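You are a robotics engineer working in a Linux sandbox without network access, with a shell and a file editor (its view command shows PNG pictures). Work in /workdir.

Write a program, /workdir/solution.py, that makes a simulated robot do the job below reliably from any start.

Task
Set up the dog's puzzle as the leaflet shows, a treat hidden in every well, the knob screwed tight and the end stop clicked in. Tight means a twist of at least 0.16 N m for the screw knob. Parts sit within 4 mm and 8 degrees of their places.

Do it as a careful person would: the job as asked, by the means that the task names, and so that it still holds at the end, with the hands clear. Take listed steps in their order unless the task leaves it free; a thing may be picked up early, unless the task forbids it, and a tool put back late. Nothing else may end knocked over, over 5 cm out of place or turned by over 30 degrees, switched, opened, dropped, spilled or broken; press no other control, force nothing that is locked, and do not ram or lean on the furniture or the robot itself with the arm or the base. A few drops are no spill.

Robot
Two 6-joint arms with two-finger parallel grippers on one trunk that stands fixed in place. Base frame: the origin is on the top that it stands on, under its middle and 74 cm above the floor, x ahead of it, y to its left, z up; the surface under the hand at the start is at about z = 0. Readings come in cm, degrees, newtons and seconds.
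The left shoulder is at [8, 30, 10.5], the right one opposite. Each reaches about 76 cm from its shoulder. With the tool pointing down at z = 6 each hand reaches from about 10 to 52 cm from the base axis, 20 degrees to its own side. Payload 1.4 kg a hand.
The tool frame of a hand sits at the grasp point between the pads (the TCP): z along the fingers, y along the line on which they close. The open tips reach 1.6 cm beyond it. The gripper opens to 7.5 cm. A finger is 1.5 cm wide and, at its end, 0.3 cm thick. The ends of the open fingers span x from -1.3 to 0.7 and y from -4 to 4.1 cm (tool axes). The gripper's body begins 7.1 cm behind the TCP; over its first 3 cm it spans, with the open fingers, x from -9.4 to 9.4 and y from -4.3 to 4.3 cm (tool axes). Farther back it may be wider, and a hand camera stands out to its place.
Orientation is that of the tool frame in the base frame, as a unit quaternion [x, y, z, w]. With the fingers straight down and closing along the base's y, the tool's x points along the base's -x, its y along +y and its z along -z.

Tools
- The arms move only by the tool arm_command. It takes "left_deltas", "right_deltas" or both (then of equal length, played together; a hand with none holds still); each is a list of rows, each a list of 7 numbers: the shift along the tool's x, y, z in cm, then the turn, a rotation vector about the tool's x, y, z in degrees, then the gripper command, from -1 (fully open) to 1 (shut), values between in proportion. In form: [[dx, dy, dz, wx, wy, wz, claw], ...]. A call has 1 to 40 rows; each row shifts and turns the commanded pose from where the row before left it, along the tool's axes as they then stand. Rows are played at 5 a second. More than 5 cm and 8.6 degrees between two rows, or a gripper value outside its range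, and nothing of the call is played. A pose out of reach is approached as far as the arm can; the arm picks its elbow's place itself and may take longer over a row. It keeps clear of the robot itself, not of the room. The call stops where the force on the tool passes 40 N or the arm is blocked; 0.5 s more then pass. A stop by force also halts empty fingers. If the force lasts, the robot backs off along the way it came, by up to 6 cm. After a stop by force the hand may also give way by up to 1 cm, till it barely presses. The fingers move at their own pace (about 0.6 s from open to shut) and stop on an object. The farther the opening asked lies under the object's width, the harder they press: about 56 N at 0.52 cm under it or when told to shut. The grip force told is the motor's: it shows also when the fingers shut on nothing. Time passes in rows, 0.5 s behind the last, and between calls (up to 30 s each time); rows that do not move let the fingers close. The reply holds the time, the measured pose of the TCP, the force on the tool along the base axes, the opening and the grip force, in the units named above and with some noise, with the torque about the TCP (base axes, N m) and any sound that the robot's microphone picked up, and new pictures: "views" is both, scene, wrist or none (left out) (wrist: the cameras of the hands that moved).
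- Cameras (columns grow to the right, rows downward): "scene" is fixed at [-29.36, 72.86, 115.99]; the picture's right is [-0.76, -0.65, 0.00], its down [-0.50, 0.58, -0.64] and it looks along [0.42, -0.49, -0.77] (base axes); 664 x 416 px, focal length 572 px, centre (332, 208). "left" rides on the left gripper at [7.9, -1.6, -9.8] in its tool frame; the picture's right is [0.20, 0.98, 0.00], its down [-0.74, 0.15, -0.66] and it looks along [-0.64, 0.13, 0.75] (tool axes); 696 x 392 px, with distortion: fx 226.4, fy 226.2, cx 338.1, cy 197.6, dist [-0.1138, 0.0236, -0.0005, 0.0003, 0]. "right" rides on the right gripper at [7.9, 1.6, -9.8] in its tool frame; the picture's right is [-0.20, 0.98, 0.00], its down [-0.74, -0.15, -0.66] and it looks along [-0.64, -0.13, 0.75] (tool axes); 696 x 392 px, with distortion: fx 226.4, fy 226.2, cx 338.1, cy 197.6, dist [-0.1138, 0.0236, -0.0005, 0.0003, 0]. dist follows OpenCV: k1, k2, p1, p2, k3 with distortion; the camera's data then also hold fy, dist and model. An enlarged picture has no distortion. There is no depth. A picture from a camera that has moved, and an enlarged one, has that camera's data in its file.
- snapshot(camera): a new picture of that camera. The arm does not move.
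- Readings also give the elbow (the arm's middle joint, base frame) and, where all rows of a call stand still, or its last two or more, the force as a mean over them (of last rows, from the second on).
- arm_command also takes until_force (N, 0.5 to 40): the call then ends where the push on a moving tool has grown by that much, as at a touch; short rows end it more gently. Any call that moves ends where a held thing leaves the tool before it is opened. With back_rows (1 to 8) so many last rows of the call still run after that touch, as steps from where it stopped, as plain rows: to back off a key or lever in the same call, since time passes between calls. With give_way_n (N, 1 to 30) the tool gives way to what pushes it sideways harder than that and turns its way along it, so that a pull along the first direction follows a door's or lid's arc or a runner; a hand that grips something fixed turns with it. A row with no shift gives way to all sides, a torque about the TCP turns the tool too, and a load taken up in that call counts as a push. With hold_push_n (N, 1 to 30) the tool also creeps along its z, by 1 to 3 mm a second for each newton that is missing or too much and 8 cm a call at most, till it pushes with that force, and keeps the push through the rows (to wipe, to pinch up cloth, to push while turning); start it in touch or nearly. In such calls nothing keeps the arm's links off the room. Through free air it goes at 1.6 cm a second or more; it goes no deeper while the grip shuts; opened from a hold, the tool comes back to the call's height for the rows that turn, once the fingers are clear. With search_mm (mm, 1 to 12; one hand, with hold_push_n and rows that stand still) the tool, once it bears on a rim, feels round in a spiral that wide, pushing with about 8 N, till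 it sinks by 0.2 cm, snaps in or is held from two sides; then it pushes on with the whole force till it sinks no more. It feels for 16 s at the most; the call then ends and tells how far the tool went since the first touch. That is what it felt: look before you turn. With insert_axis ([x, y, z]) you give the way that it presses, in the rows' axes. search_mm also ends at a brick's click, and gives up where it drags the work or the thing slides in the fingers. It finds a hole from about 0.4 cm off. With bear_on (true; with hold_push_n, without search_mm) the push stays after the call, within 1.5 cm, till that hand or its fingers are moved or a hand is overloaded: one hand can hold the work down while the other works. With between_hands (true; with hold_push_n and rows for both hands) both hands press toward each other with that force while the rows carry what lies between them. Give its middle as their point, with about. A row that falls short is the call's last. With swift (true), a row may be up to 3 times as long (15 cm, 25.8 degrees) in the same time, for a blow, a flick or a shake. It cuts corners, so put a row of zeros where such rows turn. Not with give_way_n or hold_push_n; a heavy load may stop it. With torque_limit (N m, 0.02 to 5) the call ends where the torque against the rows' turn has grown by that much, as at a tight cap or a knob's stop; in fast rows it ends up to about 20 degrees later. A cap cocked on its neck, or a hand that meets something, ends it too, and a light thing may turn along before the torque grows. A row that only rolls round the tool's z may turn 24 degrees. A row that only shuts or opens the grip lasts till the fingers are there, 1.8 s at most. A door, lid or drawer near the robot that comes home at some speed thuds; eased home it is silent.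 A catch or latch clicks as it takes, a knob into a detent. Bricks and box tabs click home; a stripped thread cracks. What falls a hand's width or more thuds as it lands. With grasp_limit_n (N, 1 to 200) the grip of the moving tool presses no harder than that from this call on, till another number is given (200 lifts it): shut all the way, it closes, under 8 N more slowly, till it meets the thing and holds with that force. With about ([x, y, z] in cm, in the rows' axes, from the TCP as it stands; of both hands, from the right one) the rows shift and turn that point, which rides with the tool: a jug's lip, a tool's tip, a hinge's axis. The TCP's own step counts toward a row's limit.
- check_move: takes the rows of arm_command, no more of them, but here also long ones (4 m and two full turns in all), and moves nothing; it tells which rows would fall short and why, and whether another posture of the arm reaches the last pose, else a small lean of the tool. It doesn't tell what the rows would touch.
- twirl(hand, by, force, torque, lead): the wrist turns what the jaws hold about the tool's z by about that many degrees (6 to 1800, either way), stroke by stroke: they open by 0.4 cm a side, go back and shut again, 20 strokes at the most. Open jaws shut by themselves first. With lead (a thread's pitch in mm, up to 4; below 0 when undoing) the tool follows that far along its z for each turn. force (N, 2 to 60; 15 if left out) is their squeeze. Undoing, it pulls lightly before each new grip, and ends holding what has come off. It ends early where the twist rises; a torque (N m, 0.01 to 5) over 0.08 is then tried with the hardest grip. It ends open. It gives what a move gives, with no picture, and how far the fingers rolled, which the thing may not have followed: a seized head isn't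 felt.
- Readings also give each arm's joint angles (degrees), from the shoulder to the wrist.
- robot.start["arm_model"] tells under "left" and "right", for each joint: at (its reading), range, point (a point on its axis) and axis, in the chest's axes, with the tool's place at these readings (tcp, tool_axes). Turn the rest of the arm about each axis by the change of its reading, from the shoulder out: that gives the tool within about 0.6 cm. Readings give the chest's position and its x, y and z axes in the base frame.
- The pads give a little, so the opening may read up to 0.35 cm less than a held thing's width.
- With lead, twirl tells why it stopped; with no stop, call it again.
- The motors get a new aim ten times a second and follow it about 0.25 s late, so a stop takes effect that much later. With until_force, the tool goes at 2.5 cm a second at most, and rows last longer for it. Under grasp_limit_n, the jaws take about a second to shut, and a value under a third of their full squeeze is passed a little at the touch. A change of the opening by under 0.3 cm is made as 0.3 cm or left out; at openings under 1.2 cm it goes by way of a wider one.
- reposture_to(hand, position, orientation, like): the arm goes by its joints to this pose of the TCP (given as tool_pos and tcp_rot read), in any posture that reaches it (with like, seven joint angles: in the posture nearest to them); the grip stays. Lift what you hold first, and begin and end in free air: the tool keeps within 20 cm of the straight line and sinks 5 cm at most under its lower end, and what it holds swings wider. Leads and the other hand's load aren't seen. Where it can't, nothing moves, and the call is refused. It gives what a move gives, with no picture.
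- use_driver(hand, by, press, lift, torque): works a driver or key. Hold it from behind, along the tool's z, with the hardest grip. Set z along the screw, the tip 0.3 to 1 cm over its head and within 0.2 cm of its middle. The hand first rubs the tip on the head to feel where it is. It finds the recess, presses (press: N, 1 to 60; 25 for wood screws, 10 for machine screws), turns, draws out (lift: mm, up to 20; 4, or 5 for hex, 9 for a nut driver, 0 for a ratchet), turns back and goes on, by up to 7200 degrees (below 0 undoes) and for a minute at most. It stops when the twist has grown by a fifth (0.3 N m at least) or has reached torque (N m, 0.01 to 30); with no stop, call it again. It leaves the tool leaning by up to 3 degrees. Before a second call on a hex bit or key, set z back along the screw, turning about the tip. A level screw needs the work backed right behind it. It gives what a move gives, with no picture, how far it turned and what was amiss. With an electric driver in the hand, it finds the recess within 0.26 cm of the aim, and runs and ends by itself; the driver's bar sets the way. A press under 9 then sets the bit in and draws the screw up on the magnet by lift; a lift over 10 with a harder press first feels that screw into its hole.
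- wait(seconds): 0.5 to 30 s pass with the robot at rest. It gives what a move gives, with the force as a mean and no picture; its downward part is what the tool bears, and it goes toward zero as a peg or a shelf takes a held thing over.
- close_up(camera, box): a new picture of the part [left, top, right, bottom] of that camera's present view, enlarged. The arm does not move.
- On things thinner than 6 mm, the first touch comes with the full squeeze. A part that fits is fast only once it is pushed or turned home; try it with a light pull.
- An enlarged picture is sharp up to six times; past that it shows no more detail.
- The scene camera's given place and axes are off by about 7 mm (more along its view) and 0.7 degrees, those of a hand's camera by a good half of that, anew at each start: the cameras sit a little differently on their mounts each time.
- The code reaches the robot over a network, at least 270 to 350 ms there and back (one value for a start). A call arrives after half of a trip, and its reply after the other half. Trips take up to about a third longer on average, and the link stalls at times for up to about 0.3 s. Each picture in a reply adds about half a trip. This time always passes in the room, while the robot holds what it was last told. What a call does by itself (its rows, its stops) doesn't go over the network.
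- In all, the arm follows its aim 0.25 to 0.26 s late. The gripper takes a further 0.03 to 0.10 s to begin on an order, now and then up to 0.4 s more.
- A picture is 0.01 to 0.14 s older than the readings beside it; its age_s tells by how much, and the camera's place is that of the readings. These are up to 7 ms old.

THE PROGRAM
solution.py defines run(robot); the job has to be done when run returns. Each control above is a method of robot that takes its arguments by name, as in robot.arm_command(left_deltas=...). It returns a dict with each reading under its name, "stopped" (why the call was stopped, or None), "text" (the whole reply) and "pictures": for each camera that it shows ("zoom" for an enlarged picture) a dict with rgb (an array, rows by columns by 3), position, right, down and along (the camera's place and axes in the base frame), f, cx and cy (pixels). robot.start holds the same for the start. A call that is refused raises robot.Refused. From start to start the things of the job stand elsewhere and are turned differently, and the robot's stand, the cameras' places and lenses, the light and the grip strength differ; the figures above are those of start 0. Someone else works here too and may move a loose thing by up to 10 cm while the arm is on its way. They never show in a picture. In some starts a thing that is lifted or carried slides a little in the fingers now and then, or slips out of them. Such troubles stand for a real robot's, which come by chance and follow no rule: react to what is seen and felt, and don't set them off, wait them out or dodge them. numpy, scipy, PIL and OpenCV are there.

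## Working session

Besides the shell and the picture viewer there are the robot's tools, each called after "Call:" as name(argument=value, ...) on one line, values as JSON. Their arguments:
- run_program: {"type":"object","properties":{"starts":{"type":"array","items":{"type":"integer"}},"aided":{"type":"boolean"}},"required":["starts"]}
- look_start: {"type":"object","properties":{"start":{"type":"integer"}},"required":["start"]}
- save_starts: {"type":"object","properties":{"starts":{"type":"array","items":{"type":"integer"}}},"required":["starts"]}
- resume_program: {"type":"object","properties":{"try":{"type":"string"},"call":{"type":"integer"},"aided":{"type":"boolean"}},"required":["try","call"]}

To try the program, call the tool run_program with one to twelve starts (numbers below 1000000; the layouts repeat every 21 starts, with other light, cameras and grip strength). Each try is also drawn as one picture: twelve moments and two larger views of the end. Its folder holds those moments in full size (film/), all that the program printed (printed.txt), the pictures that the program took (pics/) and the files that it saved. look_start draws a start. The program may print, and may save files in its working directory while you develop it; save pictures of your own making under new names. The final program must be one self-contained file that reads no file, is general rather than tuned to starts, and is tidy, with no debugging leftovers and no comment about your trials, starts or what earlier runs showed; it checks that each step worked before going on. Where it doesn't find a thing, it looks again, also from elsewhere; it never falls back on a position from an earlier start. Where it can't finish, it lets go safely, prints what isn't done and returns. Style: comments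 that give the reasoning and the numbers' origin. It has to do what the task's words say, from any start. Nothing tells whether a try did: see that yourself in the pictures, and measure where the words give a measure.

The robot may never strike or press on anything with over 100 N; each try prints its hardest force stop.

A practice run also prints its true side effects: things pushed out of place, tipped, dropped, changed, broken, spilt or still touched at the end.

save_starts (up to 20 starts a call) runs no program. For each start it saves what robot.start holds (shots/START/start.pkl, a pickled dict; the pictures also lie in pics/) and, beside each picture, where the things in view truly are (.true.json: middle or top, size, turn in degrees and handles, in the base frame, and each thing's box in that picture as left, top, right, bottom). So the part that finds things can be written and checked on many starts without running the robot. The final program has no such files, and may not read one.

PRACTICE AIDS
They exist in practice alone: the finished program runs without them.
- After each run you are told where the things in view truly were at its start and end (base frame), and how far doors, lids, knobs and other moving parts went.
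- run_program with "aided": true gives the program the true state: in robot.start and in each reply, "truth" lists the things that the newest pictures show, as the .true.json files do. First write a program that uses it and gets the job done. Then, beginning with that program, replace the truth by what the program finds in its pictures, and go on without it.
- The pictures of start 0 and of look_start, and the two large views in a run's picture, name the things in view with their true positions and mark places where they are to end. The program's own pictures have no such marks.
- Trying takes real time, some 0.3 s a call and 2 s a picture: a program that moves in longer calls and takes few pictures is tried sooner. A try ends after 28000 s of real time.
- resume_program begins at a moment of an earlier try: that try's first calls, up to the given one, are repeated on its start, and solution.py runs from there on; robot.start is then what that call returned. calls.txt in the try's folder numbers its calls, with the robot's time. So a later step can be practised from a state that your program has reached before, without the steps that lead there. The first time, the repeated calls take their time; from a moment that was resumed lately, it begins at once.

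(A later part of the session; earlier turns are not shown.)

Call:
run_program(starts=[20,56,36,39,47,53], aided=false)

```text
start 20: the program ran to its end; ended at 1127 s after 470 calls; force stops 0; side effects: none; picture: runs/031_start20/film.png
truly, at the start (base frame, cm): dog puzzle board middle [30.2, 18.6, 3.9], turned -90.0 degrees; bone shaped treat middle [22.0, -11.8, 1.1], turned 20.0 degrees; bone shaped treat middle [23.8, -16.3, 1.1], turned 26.0 degrees; bone shaped treat middle [25.6, -20.9, 1.1], turned 18.0 degrees; bone shaped treat middle [27.4, -25.4, 1.1], turned 14.0 degrees; bone shaped treat middle [27.0, -9.8, 1.1], turned 30.0 degrees; bone shaped treat middle [28.8, -14.3, 1.1], turned 23.0 degrees; bone shaped treat middle [30.6, -18.9, 1.1], turned 24.0 degrees; bone shaped treat middle [32.4, -23.4, 1.1], turned 23.0 degrees; red stopper middle [42.3, -24.5, 2.0], turned 84.0 degrees; green stopper middle [11.9, -4.1, 2.0], turned 91.0 degrees; yellow stopper middle [54.5, -13.3, 2.0], turned 52.0 degrees; blue slide middle [57.5, 45.8, 1.6], turned 170.0 degrees; orange slide middle [45.8, 56.3, 1.6], turned -168.0 degrees; spacer ring middle [44.6, 9.3, 2.3], turned -90.0 degrees; puzzle disc middle [15.6, 53.1, 1.4], turned -117.0 degrees
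truly, at the end (base frame, cm): dog puzzle board middle [30.2, 18.6, 3.9], turned -90.0 degrees; red stopper middle [35.5, 15.7, 4.7], turned 124.0 degrees; green stopper middle [35.4, 9.3, 4.7], turned 146.0 degrees; yellow stopper middle [35.6, 3.1, 4.7], turned 96.0 degrees; blue slide middle [25.6, 14.6, 4.9], turned 90.0 degrees; orange slide middle [25.6, 9.2, 4.9], turned 90.0 degrees; puzzle disc middle [30.1, 28.4, 5.2], turned -90.0 degrees; locking peg middle [42.3, 41.7, 2.3], turned -62.0 degrees; screw knob middle [30.2, 28.4, 8.2], turned 6.0 degrees; end stop middle [25.6, 4.3, 4.2], turned -118.0 degrees; top frame middle [0.8, -94.0, 0.6], turned -90.0 degrees; birdfeeder roof middle [18.5, -96.5, 3.3], turned -90.0 degrees
Stopped: screw knob: there is no way for the arm.
Not done: screw knob, locking peg.

start 56: the program ran to its end; ended at 1859 s after 731 calls; force stops 0; side effects: none; picture: runs/031_start56/film.png
truly, at the start (base frame, cm): dog puzzle board middle [23.8, 10.1, 3.9], turned -92.0 degrees; bone shaped treat middle [21.4, -18.3, 1.1], turned 5.0 degrees; bone shaped treat middle [22.6, -28.0, 1.1], turned 3.0 degrees; bone shaped treat middle [23.2, -32.9, 1.1], turned 0.0 degrees; bone shaped treat middle [26.8, -17.6, 1.1], turned 16.0 degrees; bone shaped treat middle [28.0, -27.3, 1.1], turned 10.0 degrees; bone shaped treat middle [28.6, -32.2, 1.1], turned 9.0 degrees; red stopper middle [43.5, -24.5, 2.0], turned 85.0 degrees; green stopper middle [23.9, -46.9, 2.0], turned 171.0 degrees; yellow stopper middle [42.3, -37.4, 2.0], turned 137.0 degrees; blue slide middle [42.2, 23.1, 1.6], turned 31.0 degrees; orange slide middle [42.9, 47.1, 1.6], turned 21.0 degrees; spacer ring middle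 [39.9, -6.6, 2.3], turned -113.0 degrees; puzzle disc middle [23.5, 45.0, 1.4], turned -129.0 degrees; locking peg middle [53.3, 32.7, 2.3], turned 107.0 degrees; screw knob middle [0.9, -8.9, 1.0], turned -96.0 degrees
truly, at the end (base frame, cm): dog puzzle board middle [23.8, 10.1, 3.9], turned -92.0 degrees; red stopper middle [28.8, 6.9, 4.7], turned 46.0 degrees; green stopper middle [28.6, 0.6, 4.7], turned -84.0 degrees; yellow stopper middle [28.4, -5.7, 4.7], turned -154.0 degrees; blue slide middle [19.0, 6.3, 4.9], turned -92.0 degrees; orange slide middle [18.7, 0.9, 4.9], turned -92.0 degrees; puzzle disc middle [24.1, 20.0, 5.2], turned -93.0 degrees; locking peg middle [26.6, 15.1, 4.5], turned 50.0 degrees; screw knob middle [24.1, 19.9, 7.7], turned -145.0 degrees; end stop middle [18.5, -3.9, 4.2], turned -80.0 degrees; biscuit tray middle [25.0, -25.3, 0.5], turned -83.0 degrees
The puzzle is set up.

start 36: the program ran to its end; ended at 1433 s after 591 calls; force stops 0; side effects: none; picture: runs/031_start36/film.png
truly, at the start (base frame, cm): dog puzzle board middle [28.1, 24.3, 3.9], turned -90.0 degrees; bone shaped treat middle [17.3, -2.3, 1.1], turned -13.0 degrees; bone shaped treat middle [16.4, -7.1, 1.1], turned -7.0 degrees; bone shaped treat middle [15.5, -11.9, 1.1], turned -15.0 degrees; bone shaped treat middle [14.6, -16.7, 1.1], turned -18.0 degrees; bone shaped treat middle [22.6, -3.3, 1.1], turned -2.0 degrees; bone shaped treat middle [21.7, -8.1, 1.1], turned -10.0 degrees; bone shaped treat middle [20.8, -12.9, 1.1], turned -8.0 degrees; bone shaped treat middle [19.9, -17.7, 1.1], turned -9.0 degrees; red stopper middle [11.9, 15.8, 2.0], turned 95.0 degrees; green stopper middle [35.8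, -2.2, 2.0], turned 90.0 degrees; yellow stopper middle [50.4, -9.8, 2.0], turned -177.0 degrees; blue slide middle [36.6, 52.7, 1.6], turned -140.0 degrees; orange slide middle [46.4, 69.1, 1.6], turned -41.0 degrees; spacer ring middle [44.2, 23.4, 2.3], turned -85.0 degrees; puzzle disc middle [21.7, 62.4, 1.4], turned -176.0 degrees
truly, at the end (base frame, cm): dog puzzle board middle [28.1, 24.3, 3.9], turned -90.0 degrees; red stopper middle [33.3, 21.3, 4.7], turned 116.0 degrees; green stopper middle [33.4, 15.0, 4.7], turned 81.0 degrees; yellow stopper middle [33.3, 8.7, 4.7], turned -140.0 degrees; blue slide middle [23.3, 20.3, 4.9], turned 90.0 degrees; orange slide middle [23.4, 14.9, 4.9], turned -90.0 degrees; puzzle disc middle [28.0, 34.1, 5.2], turned -88.0 degrees; locking peg middle [30.9, 29.4, 4.5], turned 22.0 degrees; screw knob middle [28.1, 34.1, 7.7], turned 37.0 degrees; end stop middle [23.4, 10.0, 4.2], turned 2.0 degrees; top frame middle [0.8, -84.0, 0.6], turned -90.0 degrees; birdfeeder roof middle [18.5, -86.5, 3.3], turned -90.0 degrees
The puzzle is set up.

start 39: the program ran to its end; ended at 1384 s after 573 calls; force stops 0; side effects: none; picture: runs/031_start39/film.png
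truly, at the start (base frame, cm): dog puzzle board middle [24.6, -20.0, 3.9], turned -93.0 degrees; bone shaped treat middle [7.7, -49.5, 1.1], turned 18.0 degrees; bone shaped treat middle [9.4, -54.1, 1.1], turned 24.0 degrees; bone shaped treat middle [11.0, -58.7, 1.1], turned 16.0 degrees; bone shaped treat middle [12.7, -63.4, 1.1], turned 12.0 degrees; bone shaped treat middle [12.8, -47.7, 1.1], turned 28.0 degrees; bone shaped treat middle [14.5, -52.3, 1.1], turned 21.0 degrees; bone shaped treat middle [16.1, -56.9, 1.1], turned 22.0 degrees; bone shaped treat middle [17.8, -61.5, 1.1], turned 21.0 degrees; red stopper middle [42.5, -49.9, 2.0], turned 85.0 degrees; green stopper middle [30.3, -69.8, 2.0], turned 176.0 degrees; yellow stopper middle [34.6, -48.5, 2.0], turned -14.0 degrees; blue slide middle [32.9, 10.2, 1.6], turned -125.0 degrees; orange slide middle [48.4, 10.1, 1.6], turned 3.0 degrees; spacer ring middle [39.5, -20.1, 2.3], turned -94.0 degrees; puzzle disc middle [14.8, 14.3, 1.4], turned -167.0 degrees
truly, at the end (base frame, cm): dog puzzle board middle [24.5, -20.0, 3.9], turned -93.0 degrees; red stopper middle [29.6, -23.3, 4.7], turned -170.0 degrees; green stopper middle [29.4, -29.6, 4.7], turned -134.0 degrees; yellow stopper middle [29.1, -35.9, 4.7], turned -26.0 degrees; blue slide middle [19.6, -23.8, 4.9], turned 87.0 degrees; orange slide middle [19.3, -29.2, 4.9], turned -93.0 degrees; puzzle disc middle [25.0, -10.2, 5.2], turned -93.0 degrees; locking peg middle [27.5, -15.1, 4.5], turned 13.0 degrees; screw knob middle [25.0, -10.2, 7.7], turned 69.0 degrees; end stop middle [19.2, -34.0, 4.2], turned -68.0 degrees; biscuit tray middle [12.8, -55.5, 0.5], turned -70.0 degrees
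The puzzle is set up.

start 47: the program ran to its end; ended at 1455 s after 614 calls; force stops 0; side effects: none; picture: runs/031_start47/film.png
truly, at the start (base frame, cm): dog puzzle board middle [23.1, 13.1, 3.9], turned 88.0 degrees; bone shaped treat middle [17.2, -18.6, 1.1], turned 15.0 degrees; bone shaped treat middle [18.6, -23.3, 1.1], turned 21.0 degrees; bone shaped treat middle [20.0, -28.0, 1.1], turned 13.0 degrees; bone shaped treat middle [21.4, -32.7, 1.1], turned 9.0 degrees; bone shaped treat middle [22.4, -17.0, 1.1], turned 25.0 degrees; bone shaped treat middle [23.8, -21.7, 1.1], turned 18.0 degrees; bone shaped treat middle [25.2, -26.4, 1.1], turned 19.0 degrees; bone shaped treat middle [26.6, -31.1, 1.1], turned 18.0 degrees; red stopper middle [40.4, -17.1, 2.0], turned -2.0 degrees; green stopper middle [44.9, -25.4, 2.0], turned -106.0 degrees; yellow stopper middle [36.5, -35.5, 2.0], turned -133.0 degrees; blue slide middle [39.2, 29.3, 1.6], turned -97.0 degrees; orange slide middle [56.7, 34.6, 1.6], turned -94.0 degrees; spacer ring middle [43.8, 9.8, 2.3], turned -99.0 degrees; puzzle disc middle [27.0, 46.8, 1.4], turned -167.0 degrees
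truly, at the end (base frame, cm): dog puzzle board middle [23.1, 13.1, 3.9], turned 88.0 degrees; red stopper middle [18.1, 16.3, 4.7], turned 51.0 degrees; green stopper middle [18.2, 22.7, 4.7], turned -26.0 degrees; yellow stopper middle [18.4, 28.9, 4.7], turned -73.0 degrees; blue slide middle [27.9, 17.0, 4.9], turned -92.0 degrees; orange slide middle [28.1, 22.4, 4.9], turned -92.0 degrees; puzzle disc middle [22.8, 3.3, 5.2], turned 88.0 degrees; screw knob middle [22.8, 3.3, 7.7], turned 106.0 degrees; end stop middle [28.3, 27.2, 4.2], turned 51.0 degrees; biscuit tray middle [21.9, -24.8, 0.5], turned -73.0 degrees
The puzzle is set up.

start 53: the program ran to its end; ended at 1338 s after 574 calls; force stops 0; side effects: none; picture: runs/031_start53/film.png
truly, at the start (base frame, cm): dog puzzle board middle [30.3, -4.0, 3.9], turned -90.0 degrees; bone shaped treat middle [27.0, -28.5, 1.1], turned 1.0 degrees; bone shaped treat middle [27.3, -33.4, 1.1], turned 7.0 degrees; bone shaped treat middle [27.6, -38.3, 1.1], turned -1.0 degrees; bone shaped treat middle [27.8, -43.2, 1.1], turned -4.0 degrees; bone shaped treat middle [32.4, -28.2, 1.1], turned 12.0 degrees; bone shaped treat middle [32.7, -33.1, 1.1], turned 4.0 degrees; bone shaped treat middle [33.0, -38.0, 1.1], turned 6.0 degrees; bone shaped treat middle [33.2, -42.9, 1.1], turned 5.0 degrees; red stopper middle [15.1, -13.9, 2.0], turned -90.0 degrees; green stopper middle [17.7, -30.6, 2.0], turned -43.0 degrees; yellow stopper middle [43.5, -51.2, 2.0], turned -127.0 degrees; blue slide middle [37.3, 21.7, 1.6], turned 67.0 degrees; orange slide middle [60.4, 28.3, 1.6], turned -131.0 degrees; spacer ring middle [46.3, -4.3, 2.3], turned -82.0 degrees; puzzle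 disc middle [30.6, 37.5, 1.4], turned -94.0 degrees
truly, at the end (base frame, cm): dog puzzle board middle [30.3, -4.0, 3.9], turned -91.0 degrees; red stopper middle [35.5, -7.1, 4.7], turned -109.0 degrees; green stopper middle [35.4, -13.3, 4.7], turned -88.0 degrees; yellow stopper middle [35.4, -19.6, 4.7], turned -81.0 degrees; blue slide middle [25.5, -7.9, 4.9], turned 89.0 degrees; orange slide middle [25.4, -13.3, 4.9], turned 89.0 degrees; puzzle disc middle [30.4, 5.9, 5.2], turned -91.0 degrees; locking peg middle [33.1, 1.1, 4.5], turned 52.0 degrees; screw knob middle [30.4, 5.8, 7.7], turned 35.0 degrees; end stop middle [25.4, -18.2, 4.2], turned 32.0 degrees; biscuit tray middle [30.1, -35.7, 0.5], turned -87.0 degrees
The puzzle is set up.
```

View /workdir/runs/031_start20/film.png

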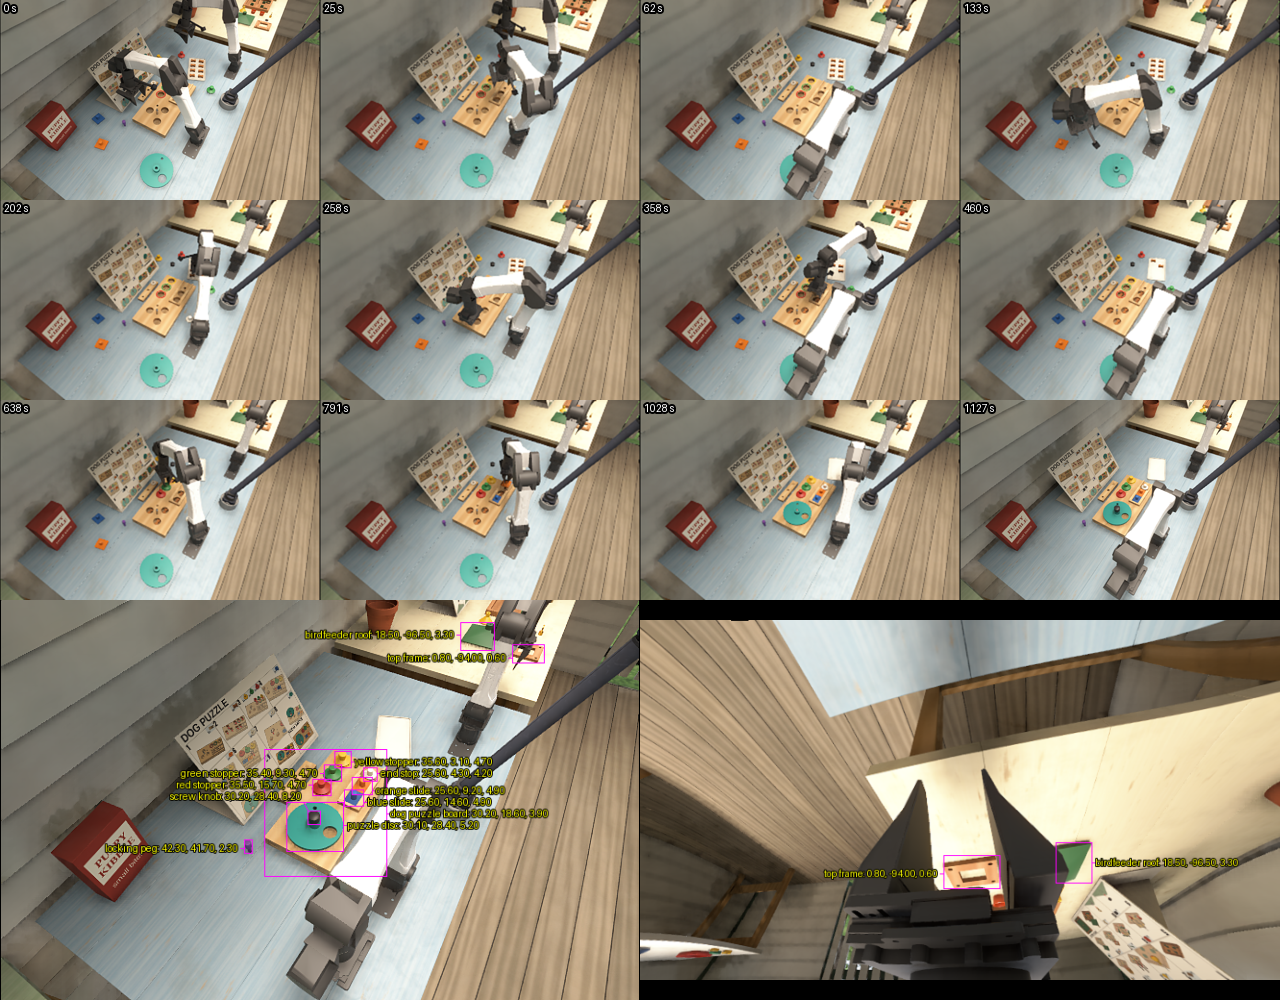

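View /workdir/runs/031_start47/film.png

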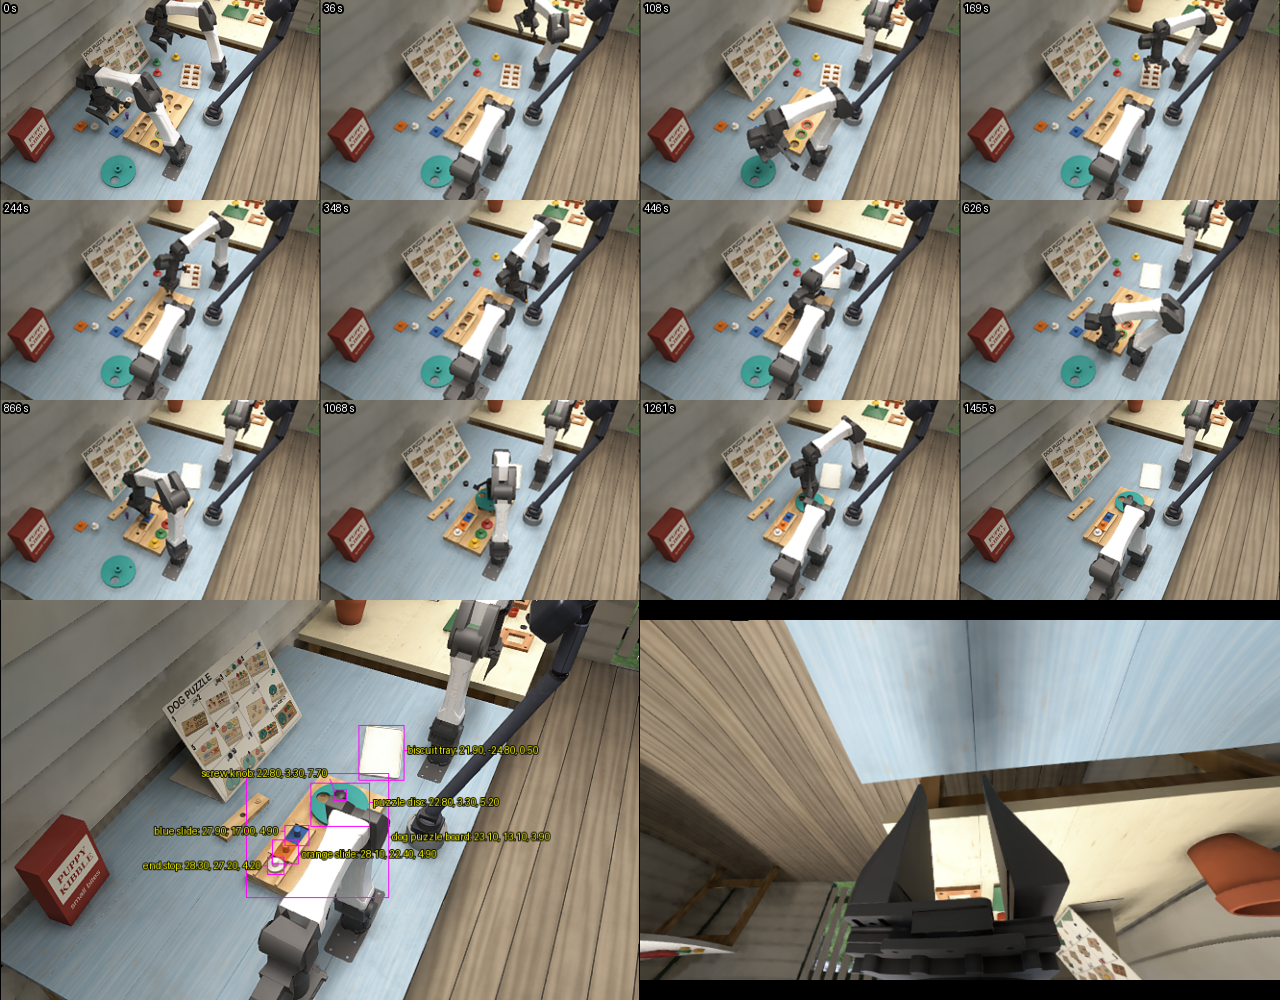

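```bash
cd /workdir; ls runs/031_start20; cat runs/031_start20/printed.txt; tail -45 runs/031_start20/calls.txt | cut -c1-220
```

```text
calls.txt
film
film.png
pics
printed.txt
solution.py
Stopped: screw knob: there is no way for the arm.
Not done: screw knob, locking peg.
426 987.2 s arm_command
427 988.5 s arm_command
428 990.4 s arm_command
429 992.9 s arm_command
430 994.8 s arm_command
431 999.3 s arm_command
432 999.7 s close_up
433 1001.2 s arm_command
434 1003.1 s arm_command
435 1004.4 s arm_command
436 1005.9 s arm_command
437 1007.8 s arm_command
438 1015.7 s arm_command
439 1024.6 s arm_command
440 1025.0 s snapshot
441 1025.9 s close_up
442 1028.4 s arm_command
443 1030.3 s arm_command
444 1032.8 s arm_command
445 1034.7 s arm_command
446 1039.9 s arm_command
447 1040.3 s snapshot
448 1040.9 s close_up
449 1042.5 s arm_command
450 1044.6 s arm_command
451 1053.3 s arm_command
452 1054.9 s arm_command
453 1062.8 s arm_command
454 1064.0 s arm_command
455 1065.9 s arm_command
456 1077.6 s arm_command
457 1078.9 s arm_command
458 1086.8 s arm_command
459 1088.1 s arm_command
460 1089.4 s arm_command
461 1090.7 s arm_command
462 1092.0 s arm_command
463 1093.9 s arm_command
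464 1107.2 s arm_command
465 1108.5 s arm_command
466 1116.7 s arm_command
467 1117.9 s arm_command
468 1119.2 s arm_command
469 1120.6 s arm_command
470 1127.0 s arm_command
```

```bash
cd /workdir && cat src/g_job.py
```

```text
# ---------------------------------------------------------------------------
# The job: look round, then fetch, fit and check each part in the leaflet's order.
# ---------------------------------------------------------------------------

class Setback(Exception):
    """A step went wrong in a way that a fresh look and another try may put right."""


def likeliest_offset(misses, weights):
    """Where to try for a hole next, given the offsets at which the part has caught. A hole lies
    about 0.1 cm from where it is seen and takes a part from 0.13 cm off; the arm hits a spot to
    about 0.08 cm. `weights` tell how much each axis matters."""
    spots = block(np.linspace(-0.4, 0.4, 21), np.linspace(-0.4, 0.4, 21), [0])[:, :2]
    belief = (1 + (norm(spots) / 0.15) ** 2) ** -2.5
    for miss in misses:
        belief *= 1 - 0.9 * np.exp(-(norm((spots - miss) * weights) / 0.13) ** 4)
    return spots[np.argmax(np.exp(-(norm(spots[:, None] - spots) / 0.13) ** 2) @ belief)]


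class Job:
    def __init__(self, robot):
        self.robot = robot
        self.world = World()
        self.arms = [Arm(robot, name, self.world.calibration) for name in ('left', 'right')]
        self.planner = Planner(self.world, self.arms)
        self.done = {}     # each finished goal's thing
        self.hint = None   # where the part at hand was last known to be
        self.caught = []   # parts that the board holds, so that they must not be lifted
        self.target = np.eye(4)   # the tool's pose at the end of the last travel

    def clock(self):
        return max(arm.reply['time'] for arm in self.arms)

    # Moving

    def follow(self, arm, postures, **options):
        if postures is None:
            raise Setback('there is no way for the arm')
        stopped = arm.follow(postures, **options)
        if arm.held:
            self.hint = self.held_pose(arm)[:2, 3]
        if stopped:
            raise Setback(stopped)

    def go(self, arm, q, **options):
        """Travel to a posture, with the other arm out of the way."""
        self.park(self.planner.other(arm))
        self.planner.active = arm
        if q is None:
            raise Setback("the arm doesn't reach that far")
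        self.target = arm.tool(q)
        self.travel(arm, q, **options)

    def park(self, arm):
        q = self.planner.tucked(arm, -90 * arm.link.sign)
        if np.abs(arm.q - q).max() > 5:
            self.travel(arm, q)

    def travel(self, arm, q, tries=4, **options):
        """Where the robot's guard halts the arm, it goes back a little and tries another way."""
        if not arm.trail or np.abs(arm.q - arm.trail[-1]).max() > 10:
            arm.trail = []
        arm.trail.append(arm.q)
        way = self.planner.route(arm, q)
        try:
            self.follow(arm, way, **options)
            arm.trail += way
        except Setback:
            only_halted = way and not arm.reply['stopped']
            if way:
                passed = norm(way - arm.q).argmin()
                self.planner.barred.append((arm, way[passed]))
                arm.trail += way[:passed]
            self.back_out(arm)
            if tries == 1 or not only_halted:
                raise
            self.travel(arm, q, tries - 1, **options)

    def back_out(self, arm):
        """Retrace the last few postures: out of a tight place, the way in is known to be open."""
        heights, back = self.world.heights(), []
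        while arm.trail and len(back) < 9 and heights.room(self.planner.points(arm, arm.trail[-1])[0], 0) > 0.5:
            back.append(arm.trail.pop())
        arm.follow(back)

    def align(self, arm, T, within):
        """Go straight to a tool pose, and correct what the joints' friction leaves."""
        for _ in range(4):
            self.follow(arm, arm.line(T))
            if norm((arm.tool() - T)[:2, 3]) < within:
                break

    def rise(self, arm, height):
        """Go straight up till all of the hand and its load are at this height."""
        self.follow(arm, self.planner.raised(arm, arm.q, height)[1:], rest=2)

    # Looking round

    def wanted(self):
        return list({goal.part for goal in GOALS if goal not in self.done})

    def sweep(self, arm, turn):
        """Pictures all round the arm's foot and farther out, with the hand drawn in and high."""
        views = []
        stances = [(azimuth, 26, 15, 25) for azimuth in (0, 45, 90)]
        stances += [(azimuth, 20, 11, -8) for azimuth in (100, 45, -5, -50)] + [(-45, 26, 15, 25)]
        for azimuth, reach, height, lean in stances:
            azimuth = -arm.link.sign * (azimuth + turn)
            T = upright(arm.link.base * [1, 1, 0] + rz(azimuth) @ [reach, 0, height], azimuth, lean)
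            self.follow(arm, between(arm.q, arm.link.joints(T), 6), rest=2, views='wrist')
            views.append(arm.view(arm.reply['pictures'][arm.name]))
        self.follow(arm, between(arm.q, self.planner.tucked(arm, -90 * arm.link.sign), 6))
        return views

    def look_round(self):
        world = self.world
        for turn in (0, 15):
            views = [view for arm in self.arms for view in self.sweep(arm, turn)]
            views.sort(key=lambda view: -(view.maps['wood'][:250] * view.free[:250]).sum())
            if any(world.search_board(view, 2.0) for view in views):
                break
        else:
            raise Setback("the board isn't to be seen")
        views.sort(key=lambda view: -view.sees(apply(world.board, world.FEATURES.point)).sum())
        for view in views:
            world.see_board(view.arm.locate(view))
        for view in views:
            world.notice(view.arm.locate(view), self.wanted())

    def calibrate(self, arm):
        """Look at the board from the postures at which the arm's errors are least known."""
        world, calibration = self.world, self.world.calibration
        heights, features, postures = world.heights(), apply(world.board, world.FEATURES.point[::4]), []
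        for x, y, roll, lean in itertools.product(range(-30, 31, 6), (-6, 4), (-70, 0, 70), (0, 20)):
            spot = apply(world.board, [x, y, 12.5])
            T = upright(spot, bearing(spot - arm.link.base) + roll, lean)
            if self.planner.cost(arm, T, arm.gap, heights, 1) < 4:
                seen = apply(inv(T @ arm.mount), features)
                if (arm.lens.shows(arm.lens.pixels(seen)) & ~covered(seen, arm.lens.blocked)).mean() > 0.35:
                    postures.append(arm.solve(T))

        def doubt(q):
            H = calibration.board_seen(arm, q, arm.sense)[1]
            return np.linalg.slogdet(H @ calibration.P @ H.T + spread(0.03, 0.03, 0.03, 0.1, 0.1, 0.1))[1]

        for _ in range(min(4, len(postures))):
            self.look_from(arm, postures.pop(int(np.argmax([doubt(q) for q in postures]))))

    def look(self, arm):
        """A picture from where the hand is, for the board's place and the loose parts'."""
        view = arm.view()
        if self.world.see_board(view) is False and self.world.search_board(view, 0.5):
            self.world.see_board(view)
        if not arm.held:
            self.world.notice(view, self.wanted())
        return view

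    def look_from(self, arm, q):
        """Look from a posture, if there is one and a way to it."""
        if q is None or self.planner.route(arm, q) is None:
            return False
        self.go(arm, q, rest=2)
        self.look(arm)
        return True

    def begin(self):
        for arm in self.arms:
            arm.lens.blocked = arm.view(self.robot.start['pictures'][arm.name]).blocked
            arm.find_fingers(arm.view(self.robot.start['pictures'][arm.name]))
        self.look_round()
        for arm in self.arms:
            self.calibrate(arm)

    def search(self, part):
        """The things that are surely this part. Until there is one, a hand looks from close by:
        where the part last was, where something like it or its perch showed, then everywhere."""
        world, visited = self.world, []
        while True:
            things = world.likeliest(part)
            sure = [thing for thing in things if thing.quality > (0.6 if thing.distance < 30 else 0.72)]
            # A part that has fallen or was moved is within about 12 cm of where it was.
            if sure and (visited or self.hint is None or any(norm(one.middle[:2] - self.hint) < 12 for one in sure)):
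                return sure
            spots = ([] if self.hint is None else [self.hint]) + [thing.middle[:2] for thing in things]
            spots += world.perches(part)
            raster = filter(world.on_table, block(range(4, 50, 14), range(-56, 57, 16), [0])[:, :2])
            spots += sorted(raster, key=lambda spot: norm(spot - (spots + [[30, 0]])[0]))
            spot = next((spot for spot in spots if all(norm(spot - old) > 4 for old in visited)), None)
            if spot is None:
                raise Setback("it isn't to be seen")
            visited.append(spot)
            self.look_from(*self.planner.viewpoint(spot))

    # Fetching

    def examine(self, arm, thing):
        """Measure a loose thing from just above it."""
        world, part = self.world, thing.part
        self.look(arm)
        near = [other for other in world.likeliest(part) if norm(other.middle - thing.middle) < 1 + part.radius]
        if not near:
            raise Setback("it isn't where it was")
        thing = near[0]
        view = arm.close_up(apply(thing.pose, part.corners))
        share, P = world.pinpoint(view, thing)
        if share < 0.7:
            # It may lie otherwise than it seemed to from afar.
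            others = [world.pinpoint(view, other) for other in thing.other_ways(view)]
            share, P = max([(share, P), *others], key=lambda found: found[0])
        if share < 0.6:
            world.loose.remove(thing)
            world.mistaken.append(thing)
            raise Setback("it isn't what it seemed")
        thing.pose, thing.quality, thing.distance = P, 1.0, 0.0
        return thing

    def fetch(self, goal):
        """Take up the part for a goal. Returns the plan by which it was taken."""
        part, planner = goal.part, self.planner
        things, placing = self.search(part), planner.goal_costs(goal)
        thing = things[0]
        if part is TREAT:
            thing = min(things, key=lambda thing: min((planner.pick_costs(thing) + placing).min(), 50)
                        - 10 * thing.quality)
        for looks in range(5):
            self.hint = thing.middle[:2]
            # Each look shifts the costs a little, which mustn't send the arms to and fro.
            plan = planner.plan(thing, placing, 0.5 + 2 * looks)
            if plan.cost == np.inf:
                # Its next sighting is to replace this one. If it was seen closely, nothing else is worth a try.
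                examined, thing.quality, thing.distance = thing.distance == 0, 0.55, 99
                if examined:
                    self.look_from(*planner.viewpoint(self.hint))
                raise Setback('no hand can take it to its place')
            arm, T = plan.arm, thing.pose @ plan.grasp
            above = shift(z=rise_over(thing, T)) @ T
            step = to_step(inv(arm.tool()) @ above)
            if looks and norm(step[:3]) < 1.5 and norm(step[3:]) < 15:
                break
            arm.claw = arm.claw_for(plan.width + SLACK)
            # A first sighting is rough, so the hand stays a little higher if it can.
            higher = None if looks else arm.solve(shift(z=0.8) @ above)
            self.target = T
            try:
                self.go(arm, arm.solve(above, 1) if higher is None else higher, rest=2)
            except Setback:
                thing.quality -= 0.08   # what can't be come near gives way to other sightings
                raise
            thing = self.examine(arm, thing)
        else:
            raise Setback("it won't stay put")
        self.grasp(thing, plan)
        self.follow(arm, arm.line(above, 1.0))
        return plan

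    def grasp(self, thing, plan):
        arm, part, T = plan.arm, thing.part, thing.pose @ plan.grasp
        if arm.gap < plan.width + SLACK - 0.4:
            arm.grip(plan.width + SLACK)
        self.align(arm, shift(z=rise_over(thing, T) - 1.2) @ T, 0.12)
        for _ in range(3):
            self.follow(arm, arm.line(T, 0.7))
            if arm.tool()[2, 3] < T[2, 3] + 0.25:
                break
        arm.grip(0, part.squeeze)
        if thing in self.world.loose:
            self.world.loose.remove(thing)
        if abs(arm.gap - plan.width) > 0.45:
            raise Setback("it isn't between the fingers")
        # The pads have turned it to their flats and drawn it to their middle.
        H = inv(arm.tool()) @ thing.pose
        if part.flats:
            H = H @ pose(rz(yaw_of(inv(H) @ inv(plan.grasp))))
        arm.held = Thing(part, shift(y=-H[1, 3]) @ H)

    # Holding

    def held_pose(self, arm):
        return arm.tool() @ arm.held.pose

    def tool_for(self, arm, P, foot):
        """The tool's pose that puts the held part over the pose P with its foot at this height."""
        return shift(z=foot - P[2, 3]) @ P @ inv(arm.held.pose)

    def check_hold(self, arm, place):
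        """Measure how the part lies in the fingers, and the board round its place, in one close-up."""
        part, now = arm.held.part, self.held_pose(arm)
        around = apply(self.world.board @ place, ring(max(part.radius, 3.5), 0))
        view = arm.close_up(np.vstack([apply(now, part.corners), around]))
        self.world.see_board(view)
        tool = view.pose @ inv(view.mount)
        now = tool @ arm.held.pose
        # Between the pads it can only slide along them and swing about the closing line.
        A = adjoint(inv(arm.held.pose) @ shift(*PADS))
        twist = spread(0, 0, 0, 0, 0, 2 if part.period else 0.1)
        firm = A @ spread(0.1, 0.04, 0.08, 0.3, 0.5, 0.3) @ A.T + twist
        slipped = A @ spread(0.4, 0.05, 0.4, 0.5, 7, 0.5) @ A.T + twist
        fit = measure(view, part, now, slipped, arm.gap)
        if fit.share < 0.5 or fit.count < 15:
            raise Setback("it doesn't show in the fingers")
        likely, surprise = blend(view, fit, now, firm)
        arm.held.pose = inv(tool) @ (likely if surprise < 16 else blend(view, fit, now, slipped)[0])
        return view

    def release(self, arm):
        """Let go and draw the fingers clear; the thing as it was left, though it may yet settle."""
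        # The push is taken off first, or the hand would drop as the fingers open.
        arm.follow([arm.q], free=False)
        thing = Thing(arm.held.part, self.held_pose(arm), 0.75)
        arm.grip(arm.gap + thing.part.let_go)
        arm.held = None
        self.rise(arm, max(thing.pose[2, 3] + thing.part.height + 1.5, 6))
        return thing

    def set_down(self, arm, P):
        self.go(arm, arm.solve(self.tool_for(arm, P, P[2, 3] + 1.5), 1), rest=2)
        try:
            self.check_hold(arm, inv(self.world.board) @ P)
        except Setback:
            if arm.gap < 1:   # otherwise it is still there, only hard to make out
                raise
        self.align(arm, self.tool_for(arm, P, P[2, 3] + 0.8), 0.3)
        self.sink(arm, P, P[2, 3] - 0.2)
        self.world.loose.append(self.release(arm))

    def put_aside(self, arm):
        """Set the held part down on a bare spot of the table, tilted if the hand holds it so."""
        self.rise(arm, 5.8)
        thing = Thing(arm.held.part, self.held_pose(arm))
        R = (inv(thing.footing) @ thing.pose)[:3, :3] if thing.fallen else np.eye(3)
        for spot in self.planner.free_spots(thing, [arm]):
            cost, P = self.planner.resting_place(arm, thing, inv(arm.held.pose), arm.gap + 1, R, [spot])
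            if cost < np.inf:
                return self.set_down(arm, P)
        self.let_down(arm)

    def let_down(self, arm):
        """With no bare spot to be had, lower the held part onto whatever is beneath it."""
        P = self.held_pose(arm)
        self.sink(arm, P, P[2, 3] - self.world.heights().room(apply(P, arm.held.part.corners), 0))
        self.world.loose.append(self.release(arm))

    def sink(self, arm, P, foot):
        """Lower the held part over the pose P toward a height; the height that its foot reaches.
        The arm gives about 1 cm to 8 N, so whatever is in the way is only pressed lightly."""
        self.follow(arm, arm.line(self.tool_for(arm, P, foot), 0.3), free=False)
        return self.held_pose(arm)[2, 3]

    # Fitting

    def pass_rim(self, arm, P, rim, misses, press):
        """Get the held part's foot past a rim. The holes have no chamfer, so where it catches it is
        lifted and tried a little to the side. `misses` gathers those tries, in the board's axes."""
        axes = self.world.board[:2, :2]
        weights = [0.2, 1] if arm.held.part in SLIDES.values() else [1, 1]
        for _ in range(5):
            Q = shift(*axes @ likeliest_offset(misses, weights)) @ P
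            self.align(arm, self.tool_for(arm, Q, rim + 0.35), 0.05)
            # Caught, it seems to sink by up to 0.25 cm, as the arm flexes.
            if self.sink(arm, Q, rim - 0.6 - max(press, 0.3)) < rim - 0.38:
                return Q
            misses.append((self.held_pose(arm) - P)[:2, 3] @ axes)
        return None

    def small_hole(self, arm, views):
        """Where the disc's small hole is in the board's frame: the disc may have turned."""
        disc = next(thing for thing in self.world.placed if thing.part is DISC)
        for view, turn in zip(views, (15, 1.5)):
            view.blocked = view.blocked + arm.held.pieces(inv(view.mount))
            P, prior = self.world.board @ disc.pose, spread(0.05, 0.05, 0.05, 0.2, 0.2, turn)
            fit = measure(view, DISC, P, prior)
            if fit.share > 0.5:
                disc.pose = inv(self.world.board) @ blend(view, fit, P, prior)[0]
        return apply(disc.pose, [*SMALL_HOLE, 0])[:2]

    def enter(self, arm, goal):
        """Bring the held part past all its rims. Returns its pose there."""
        world, part = self.world, goal.part
        turn, cost = self.planner.best_turn(arm, goal)
        if cost == np.inf:
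            raise Setback("this grasp can't reach its place")
        entry, misses = goal.entry @ turn, {rim: [] for rim in goal.rims}
        self.go(arm, arm.solve(self.tool_for(arm, world.board @ entry, goal.hover), 1), rest=2)
        for _ in range(4):
            views = [self.look(arm), self.check_hold(arm, entry)]
            P = world.board @ (shift(*self.small_hole(arm, views) - PEG_HOLE) if part is PEG else np.eye(4)) @ entry
            for rim in goal.rims:
                if part is PEG and rim == TOP:
                    # In the disc's hole, it turns the disc along with it.
                    P = world.board @ entry
                Q = self.pass_rim(arm, P, rim, misses[rim], goal.press if rim == TOP else 0)
                if Q is None:
                    break
            else:
                # Half of what the hole has pushed it aside is taken over, so that it doesn't bind.
                return shift(*(self.held_pose(arm) - Q)[:2, 3] / 2) @ Q
            self.follow(arm, arm.line(shift(z=goal.hover - self.held_pose(arm)[2, 3]) @ arm.tool(), 1.0), rest=2)
        raise Setback("it won't go in")

    def click_in(self, arm):
        """Press the end stop in, harder each time, until its click is heard. The robot would back
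        off at 40 N and pull it out again, so the force stays below that."""
        q = arm.q
        for force in (14, 21, 27, 32, 36):
            stopped = arm.press(q, force)
            if 'snap' in arm.heard or 'click' in arm.heard:
                self.caught.append(END_STOP)
                return
            if stopped:
                break
        raise Setback("it doesn't click")

    @staticmethod
    def tighten(arm, postures):
        """Turn on in small steps till the twist is twice the 0.16 N m that count as tight, with
        the friction on top. A step of 1.3 degrees adds 0.17 N m at most."""
        for q in postures:
            if arm.follow([q], rest=2, free=False):
                break
            if arm.twist > 0.42:
                arm.command(arm.still(3))
                if arm.twist > 0.38:
                    return True
        return False

    def screw(self, arm, P):
        """Run the knob down its thread stroke by stroke with a light grip, which slips at 0.2 N m
        and so can't strip it. Where it resists, tighten it with a firm grip."""
        heights, foot = self.world.heights(), self.held_pose(arm)[2, 3]
        grasp = grasp_pose(KNOB, yaw_of(inv(arm.held.pose) @ pose(ry(180))), 0)

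        def tool(turn, foot):
            return self.tool_for(arm, P @ pose(rz(turn)), max(foot, SHOULDER))

        def last_flat(way):
            turn = 0
            while abs(turn) < 216 and self.planner.cost(arm, tool(turn + way, 0), 4, heights, 2, 1.5) < np.inf:
                turn += way
            return turn

        def arc(start, stop, step, foot, pitch=PITCH):
            turns = np.ravel(between(np.array([start]), np.array([stop]), step))
            postures = [arm.solve(tool(turn, foot + (turn - start) / 360 * pitch), 0.5) for turn in turns]
            return [q for q in postures if q is not None]

        back, end = last_flat(36), last_flat(-36)
        if back == end:
            raise Setback("the wrist can't turn it")
        self.caught.append(KNOB)
        turn, total, resisted = 0, 0, False
        # The thread takes 0.8 cm, or about six turns; the last of them are made slowly.
        for _ in range(150):
            if resisted:
                if self.tighten(arm, arc(turn, max(turn - 30, end), 1.3, foot - 0.08)):
                    return
                resisted = False
            else:
                postures = arc(turn, end, 7.3 if total < 4 * 360 else 3.7, foot - 0.08)
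                resisted = bool(arm.follow(postures, free=False, torque_limit=0.12)) or arm.twist > 0.16
            middle = (turn + end) / 2
            reached = middle + wrap(yaw_of(inv(P) @ self.held_pose(arm)) - middle)
            total += turn - reached
            foot += (reached - turn) / 360 * PITCH
            if total > 12 * 360:
                break
            arm.grip(KNOB.width + 1.0)
            arm.held.pose = inv(grasp)
            turn = reached + 36 * ((back - reached + 2) // 36)
            self.follow(arm, arc(reached, turn, 7.5, foot + 0.05, 0))
            self.align(arm, tool(turn, foot), 0.08)
            arm.grip(0, 45 if resisted else KNOB.squeeze)
        raise Setback("it doesn't get tight")

    def fit(self, arm, goal):
        """Put the held part in its place and let go."""
        part, arm.heard = goal.part, ''
        P = self.enter(arm, goal)
        foot = goal.foot - goal.press
        if part is TREAT:
            foot += self.world.shortfall(self.tool_for(arm, P, foot), arm.gap + part.let_go)
        if part is KNOB:
            self.screw(arm, P)
        else:
            self.sink(arm, P, foot)
        if part is END_STOP:
            self.click_in(arm)
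        elif goal.force:
            arm.press(arm.q, goal.force)
        elif part in SLIDES.values():
            self.caught.append(part)
        self.release(arm)

    def push_home(self, goal, beyond):
        """Run a slide up the channel, to the closed end or to the slide before it. Gripped, it would
        jam under the lips at a degree's tilt, so the shut fingers only push its knob; they start
        behind the mouth and end `beyond` its place, which the arm's give takes up."""
        world, start, end = self.world, CHANNEL_MOUTH + 1.2, goal.spot[0] - beyond
        world.placed = list(self.done.values())
        arm, T = self.planner.pusher(goal.part, start, end)
        if arm is None:
            raise Setback('no hand can push it')

        def tool(x, rise=0.0):
            return world.board @ shift(x, CHANNEL_Y, TOP + rise) @ T

        world.placed.append(Thing(goal.part, goal.entry))
        arm.claw = arm.claw_for(0)
        self.go(arm, arm.solve(tool(start, 2.8), 1), rest=2)
        self.look(arm)
        self.align(arm, tool(start), 0.15)
        self.follow(arm, arm.line(tool(end), 0.5), rest=3, free=False)
        self.follow(arm, arm.line(tool(goal.spot[0] + 1.2), 0.7))
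        self.rise(arm, 8)
        arm.grip(5)
        self.hint = arm.tool()[:2, 3]

    # Checking

    def shows_seated(self, goal):
        """Does a close-up from where the hand is show a goal's part in its place?"""
        world, part = self.world, goal.part
        view = self.planner.active.close_up(apply(world.board @ goal.pose, np.vstack([part.corners, ring(3.5, 0)])))
        world.see_board(view)
        view.sunk = partial(world.sunk, view)
        P = world.board @ goal.pose
        play = 0.3 if part is TREAT else 0.15
        prior = spread(play, play, 0.15, 1.5, 1.5, {0: 0.1, KNOB.period: 12}.get(part.period, 20 * play))
        fit = measure(view, part, P, prior)
        if fit.count < 8 or fit.share < 0.45:
            return False
        miss = np.abs(to_step(inv(P) @ blend(view, fit, P, prior)[0]))
        # The end stop's flange only passes slides that are within 0.15 cm of their places.
        allowed = [0.18 if part in SLIDES.values() else 0.5, 0.5, 0.3, 6, 6, 180 if part is KNOB else 8]
        # A well leaves the fingers no room to set a treat straighter.
        return part is TREAT or bool((miss < allowed).all())

    def is_seated(self, goal):
        """Is a goal's part in its place? A no has to be borne out from another viewpoint."""
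        spot = apply(self.world.board, goal.pose[:3, 3])[:2]
        if self.hint is None or norm(self.hint - spot) > 6:
            return False
        self.world.placed = [*self.done.values(), Thing(goal.part, goal.pose)]
        self.look(self.planner.active)
        return self.shows_seated(goal) or self.look_from(*self.planner.viewpoint(spot)) and self.shows_seated(goal)

    # The whole

    def recover(self):
        """After a setback: put down what is still held, and get the hand clear."""
        arm = self.planner.active
        if arm.held and arm.gap > 1 and arm.held.part not in self.caught:
            self.put_aside(arm)
        else:
            arm.follow([arm.q], free=False)
            arm.held = None
            # The fingers may be in a well, so they only open wide once they are out.
            if arm.claw > 0.9:
                arm.grip(arm.gap + 0.5)
            self.rise(arm, 6)
            arm.grip(max(arm.gap, 3.5))

    def advance(self, goal, attempt):
        """Do what is next to be done for a goal whose part isn't in its place."""
        if goal.part not in self.caught:
            self.world.placed = list(self.done.values())
            plan = self.fetch(goal)
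            if plan.halfway is not None:
                return self.set_down(plan.arm, plan.halfway)
            self.fit(plan.arm, goal)
        if goal.part in SLIDES.values():
            self.push_home(goal, min(1 + 0.5 * attempt, 2))

    def finish(self, goal):
        """Bring a goal's part to its place, starting over from wherever a setback leaves it.
        One that was finished before is first looked for in its place."""
        self.hint = apply(self.world.board, goal.pose[:3, 3])[:2] if self.done.pop(goal, None) else None
        self.world.loose = [thing for thing in self.world.loose if thing.part in self.wanted()]
        trouble, self.planner.shunned, self.planner.barred = None, [], []
        began = self.clock()
        for attempt in range(20):
            try:
                if trouble:
                    self.recover()
                    trouble = None
                if self.is_seated(goal):
                    self.done[goal] = self.world.placed[-1]
                    return
                self.advance(goal, attempt)
            except (Setback, self.robot.Refused) as setback:
                trouble = setback
                self.planner.shunned.append(self.target)
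                # A knob may look seated without being tight. 1000 s allow three searches of the table.
                if (goal.part is KNOB and KNOB in self.caught) or self.clock() > began + 1000:
                    break
        raise Setback(f'{goal.name}: {trouble or "it is not seen in its place"}')

    def set_up(self):
        self.begin()
        # Nothing locks the stoppers in their wells, so they are seen to once more at the end.
        for goal in GOALS + [goal for goal in GOALS if goal.part in STOPPERS.values()]:
            self.finish(goal)

    def withdraw(self):
        """Put down whatever is held and fold both arms away."""
        if self.planner.active.held:
            with suppress(Setback):
                self.recover()
        for arm in self.arms:
            if arm.held:
                self.let_down(arm)
        for arm in self.arms:
            self.park(arm)


def run(robot):
    job = Job(robot)
    for stage, failure in ((job.set_up, 'Stopped'), (job.withdraw, 'The hands are not folded away')):
        try:
            stage()
        except Exception as trouble:   # whatever it is, the hands are still to let go
            print(f'{failure}: {trouble}.')
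    undone = [goal.name for goal in GOALS if goal not in job.done]
    print(f'Not done: {", ".join(undone)}.' if undone else 'The puzzle is set up.')
```

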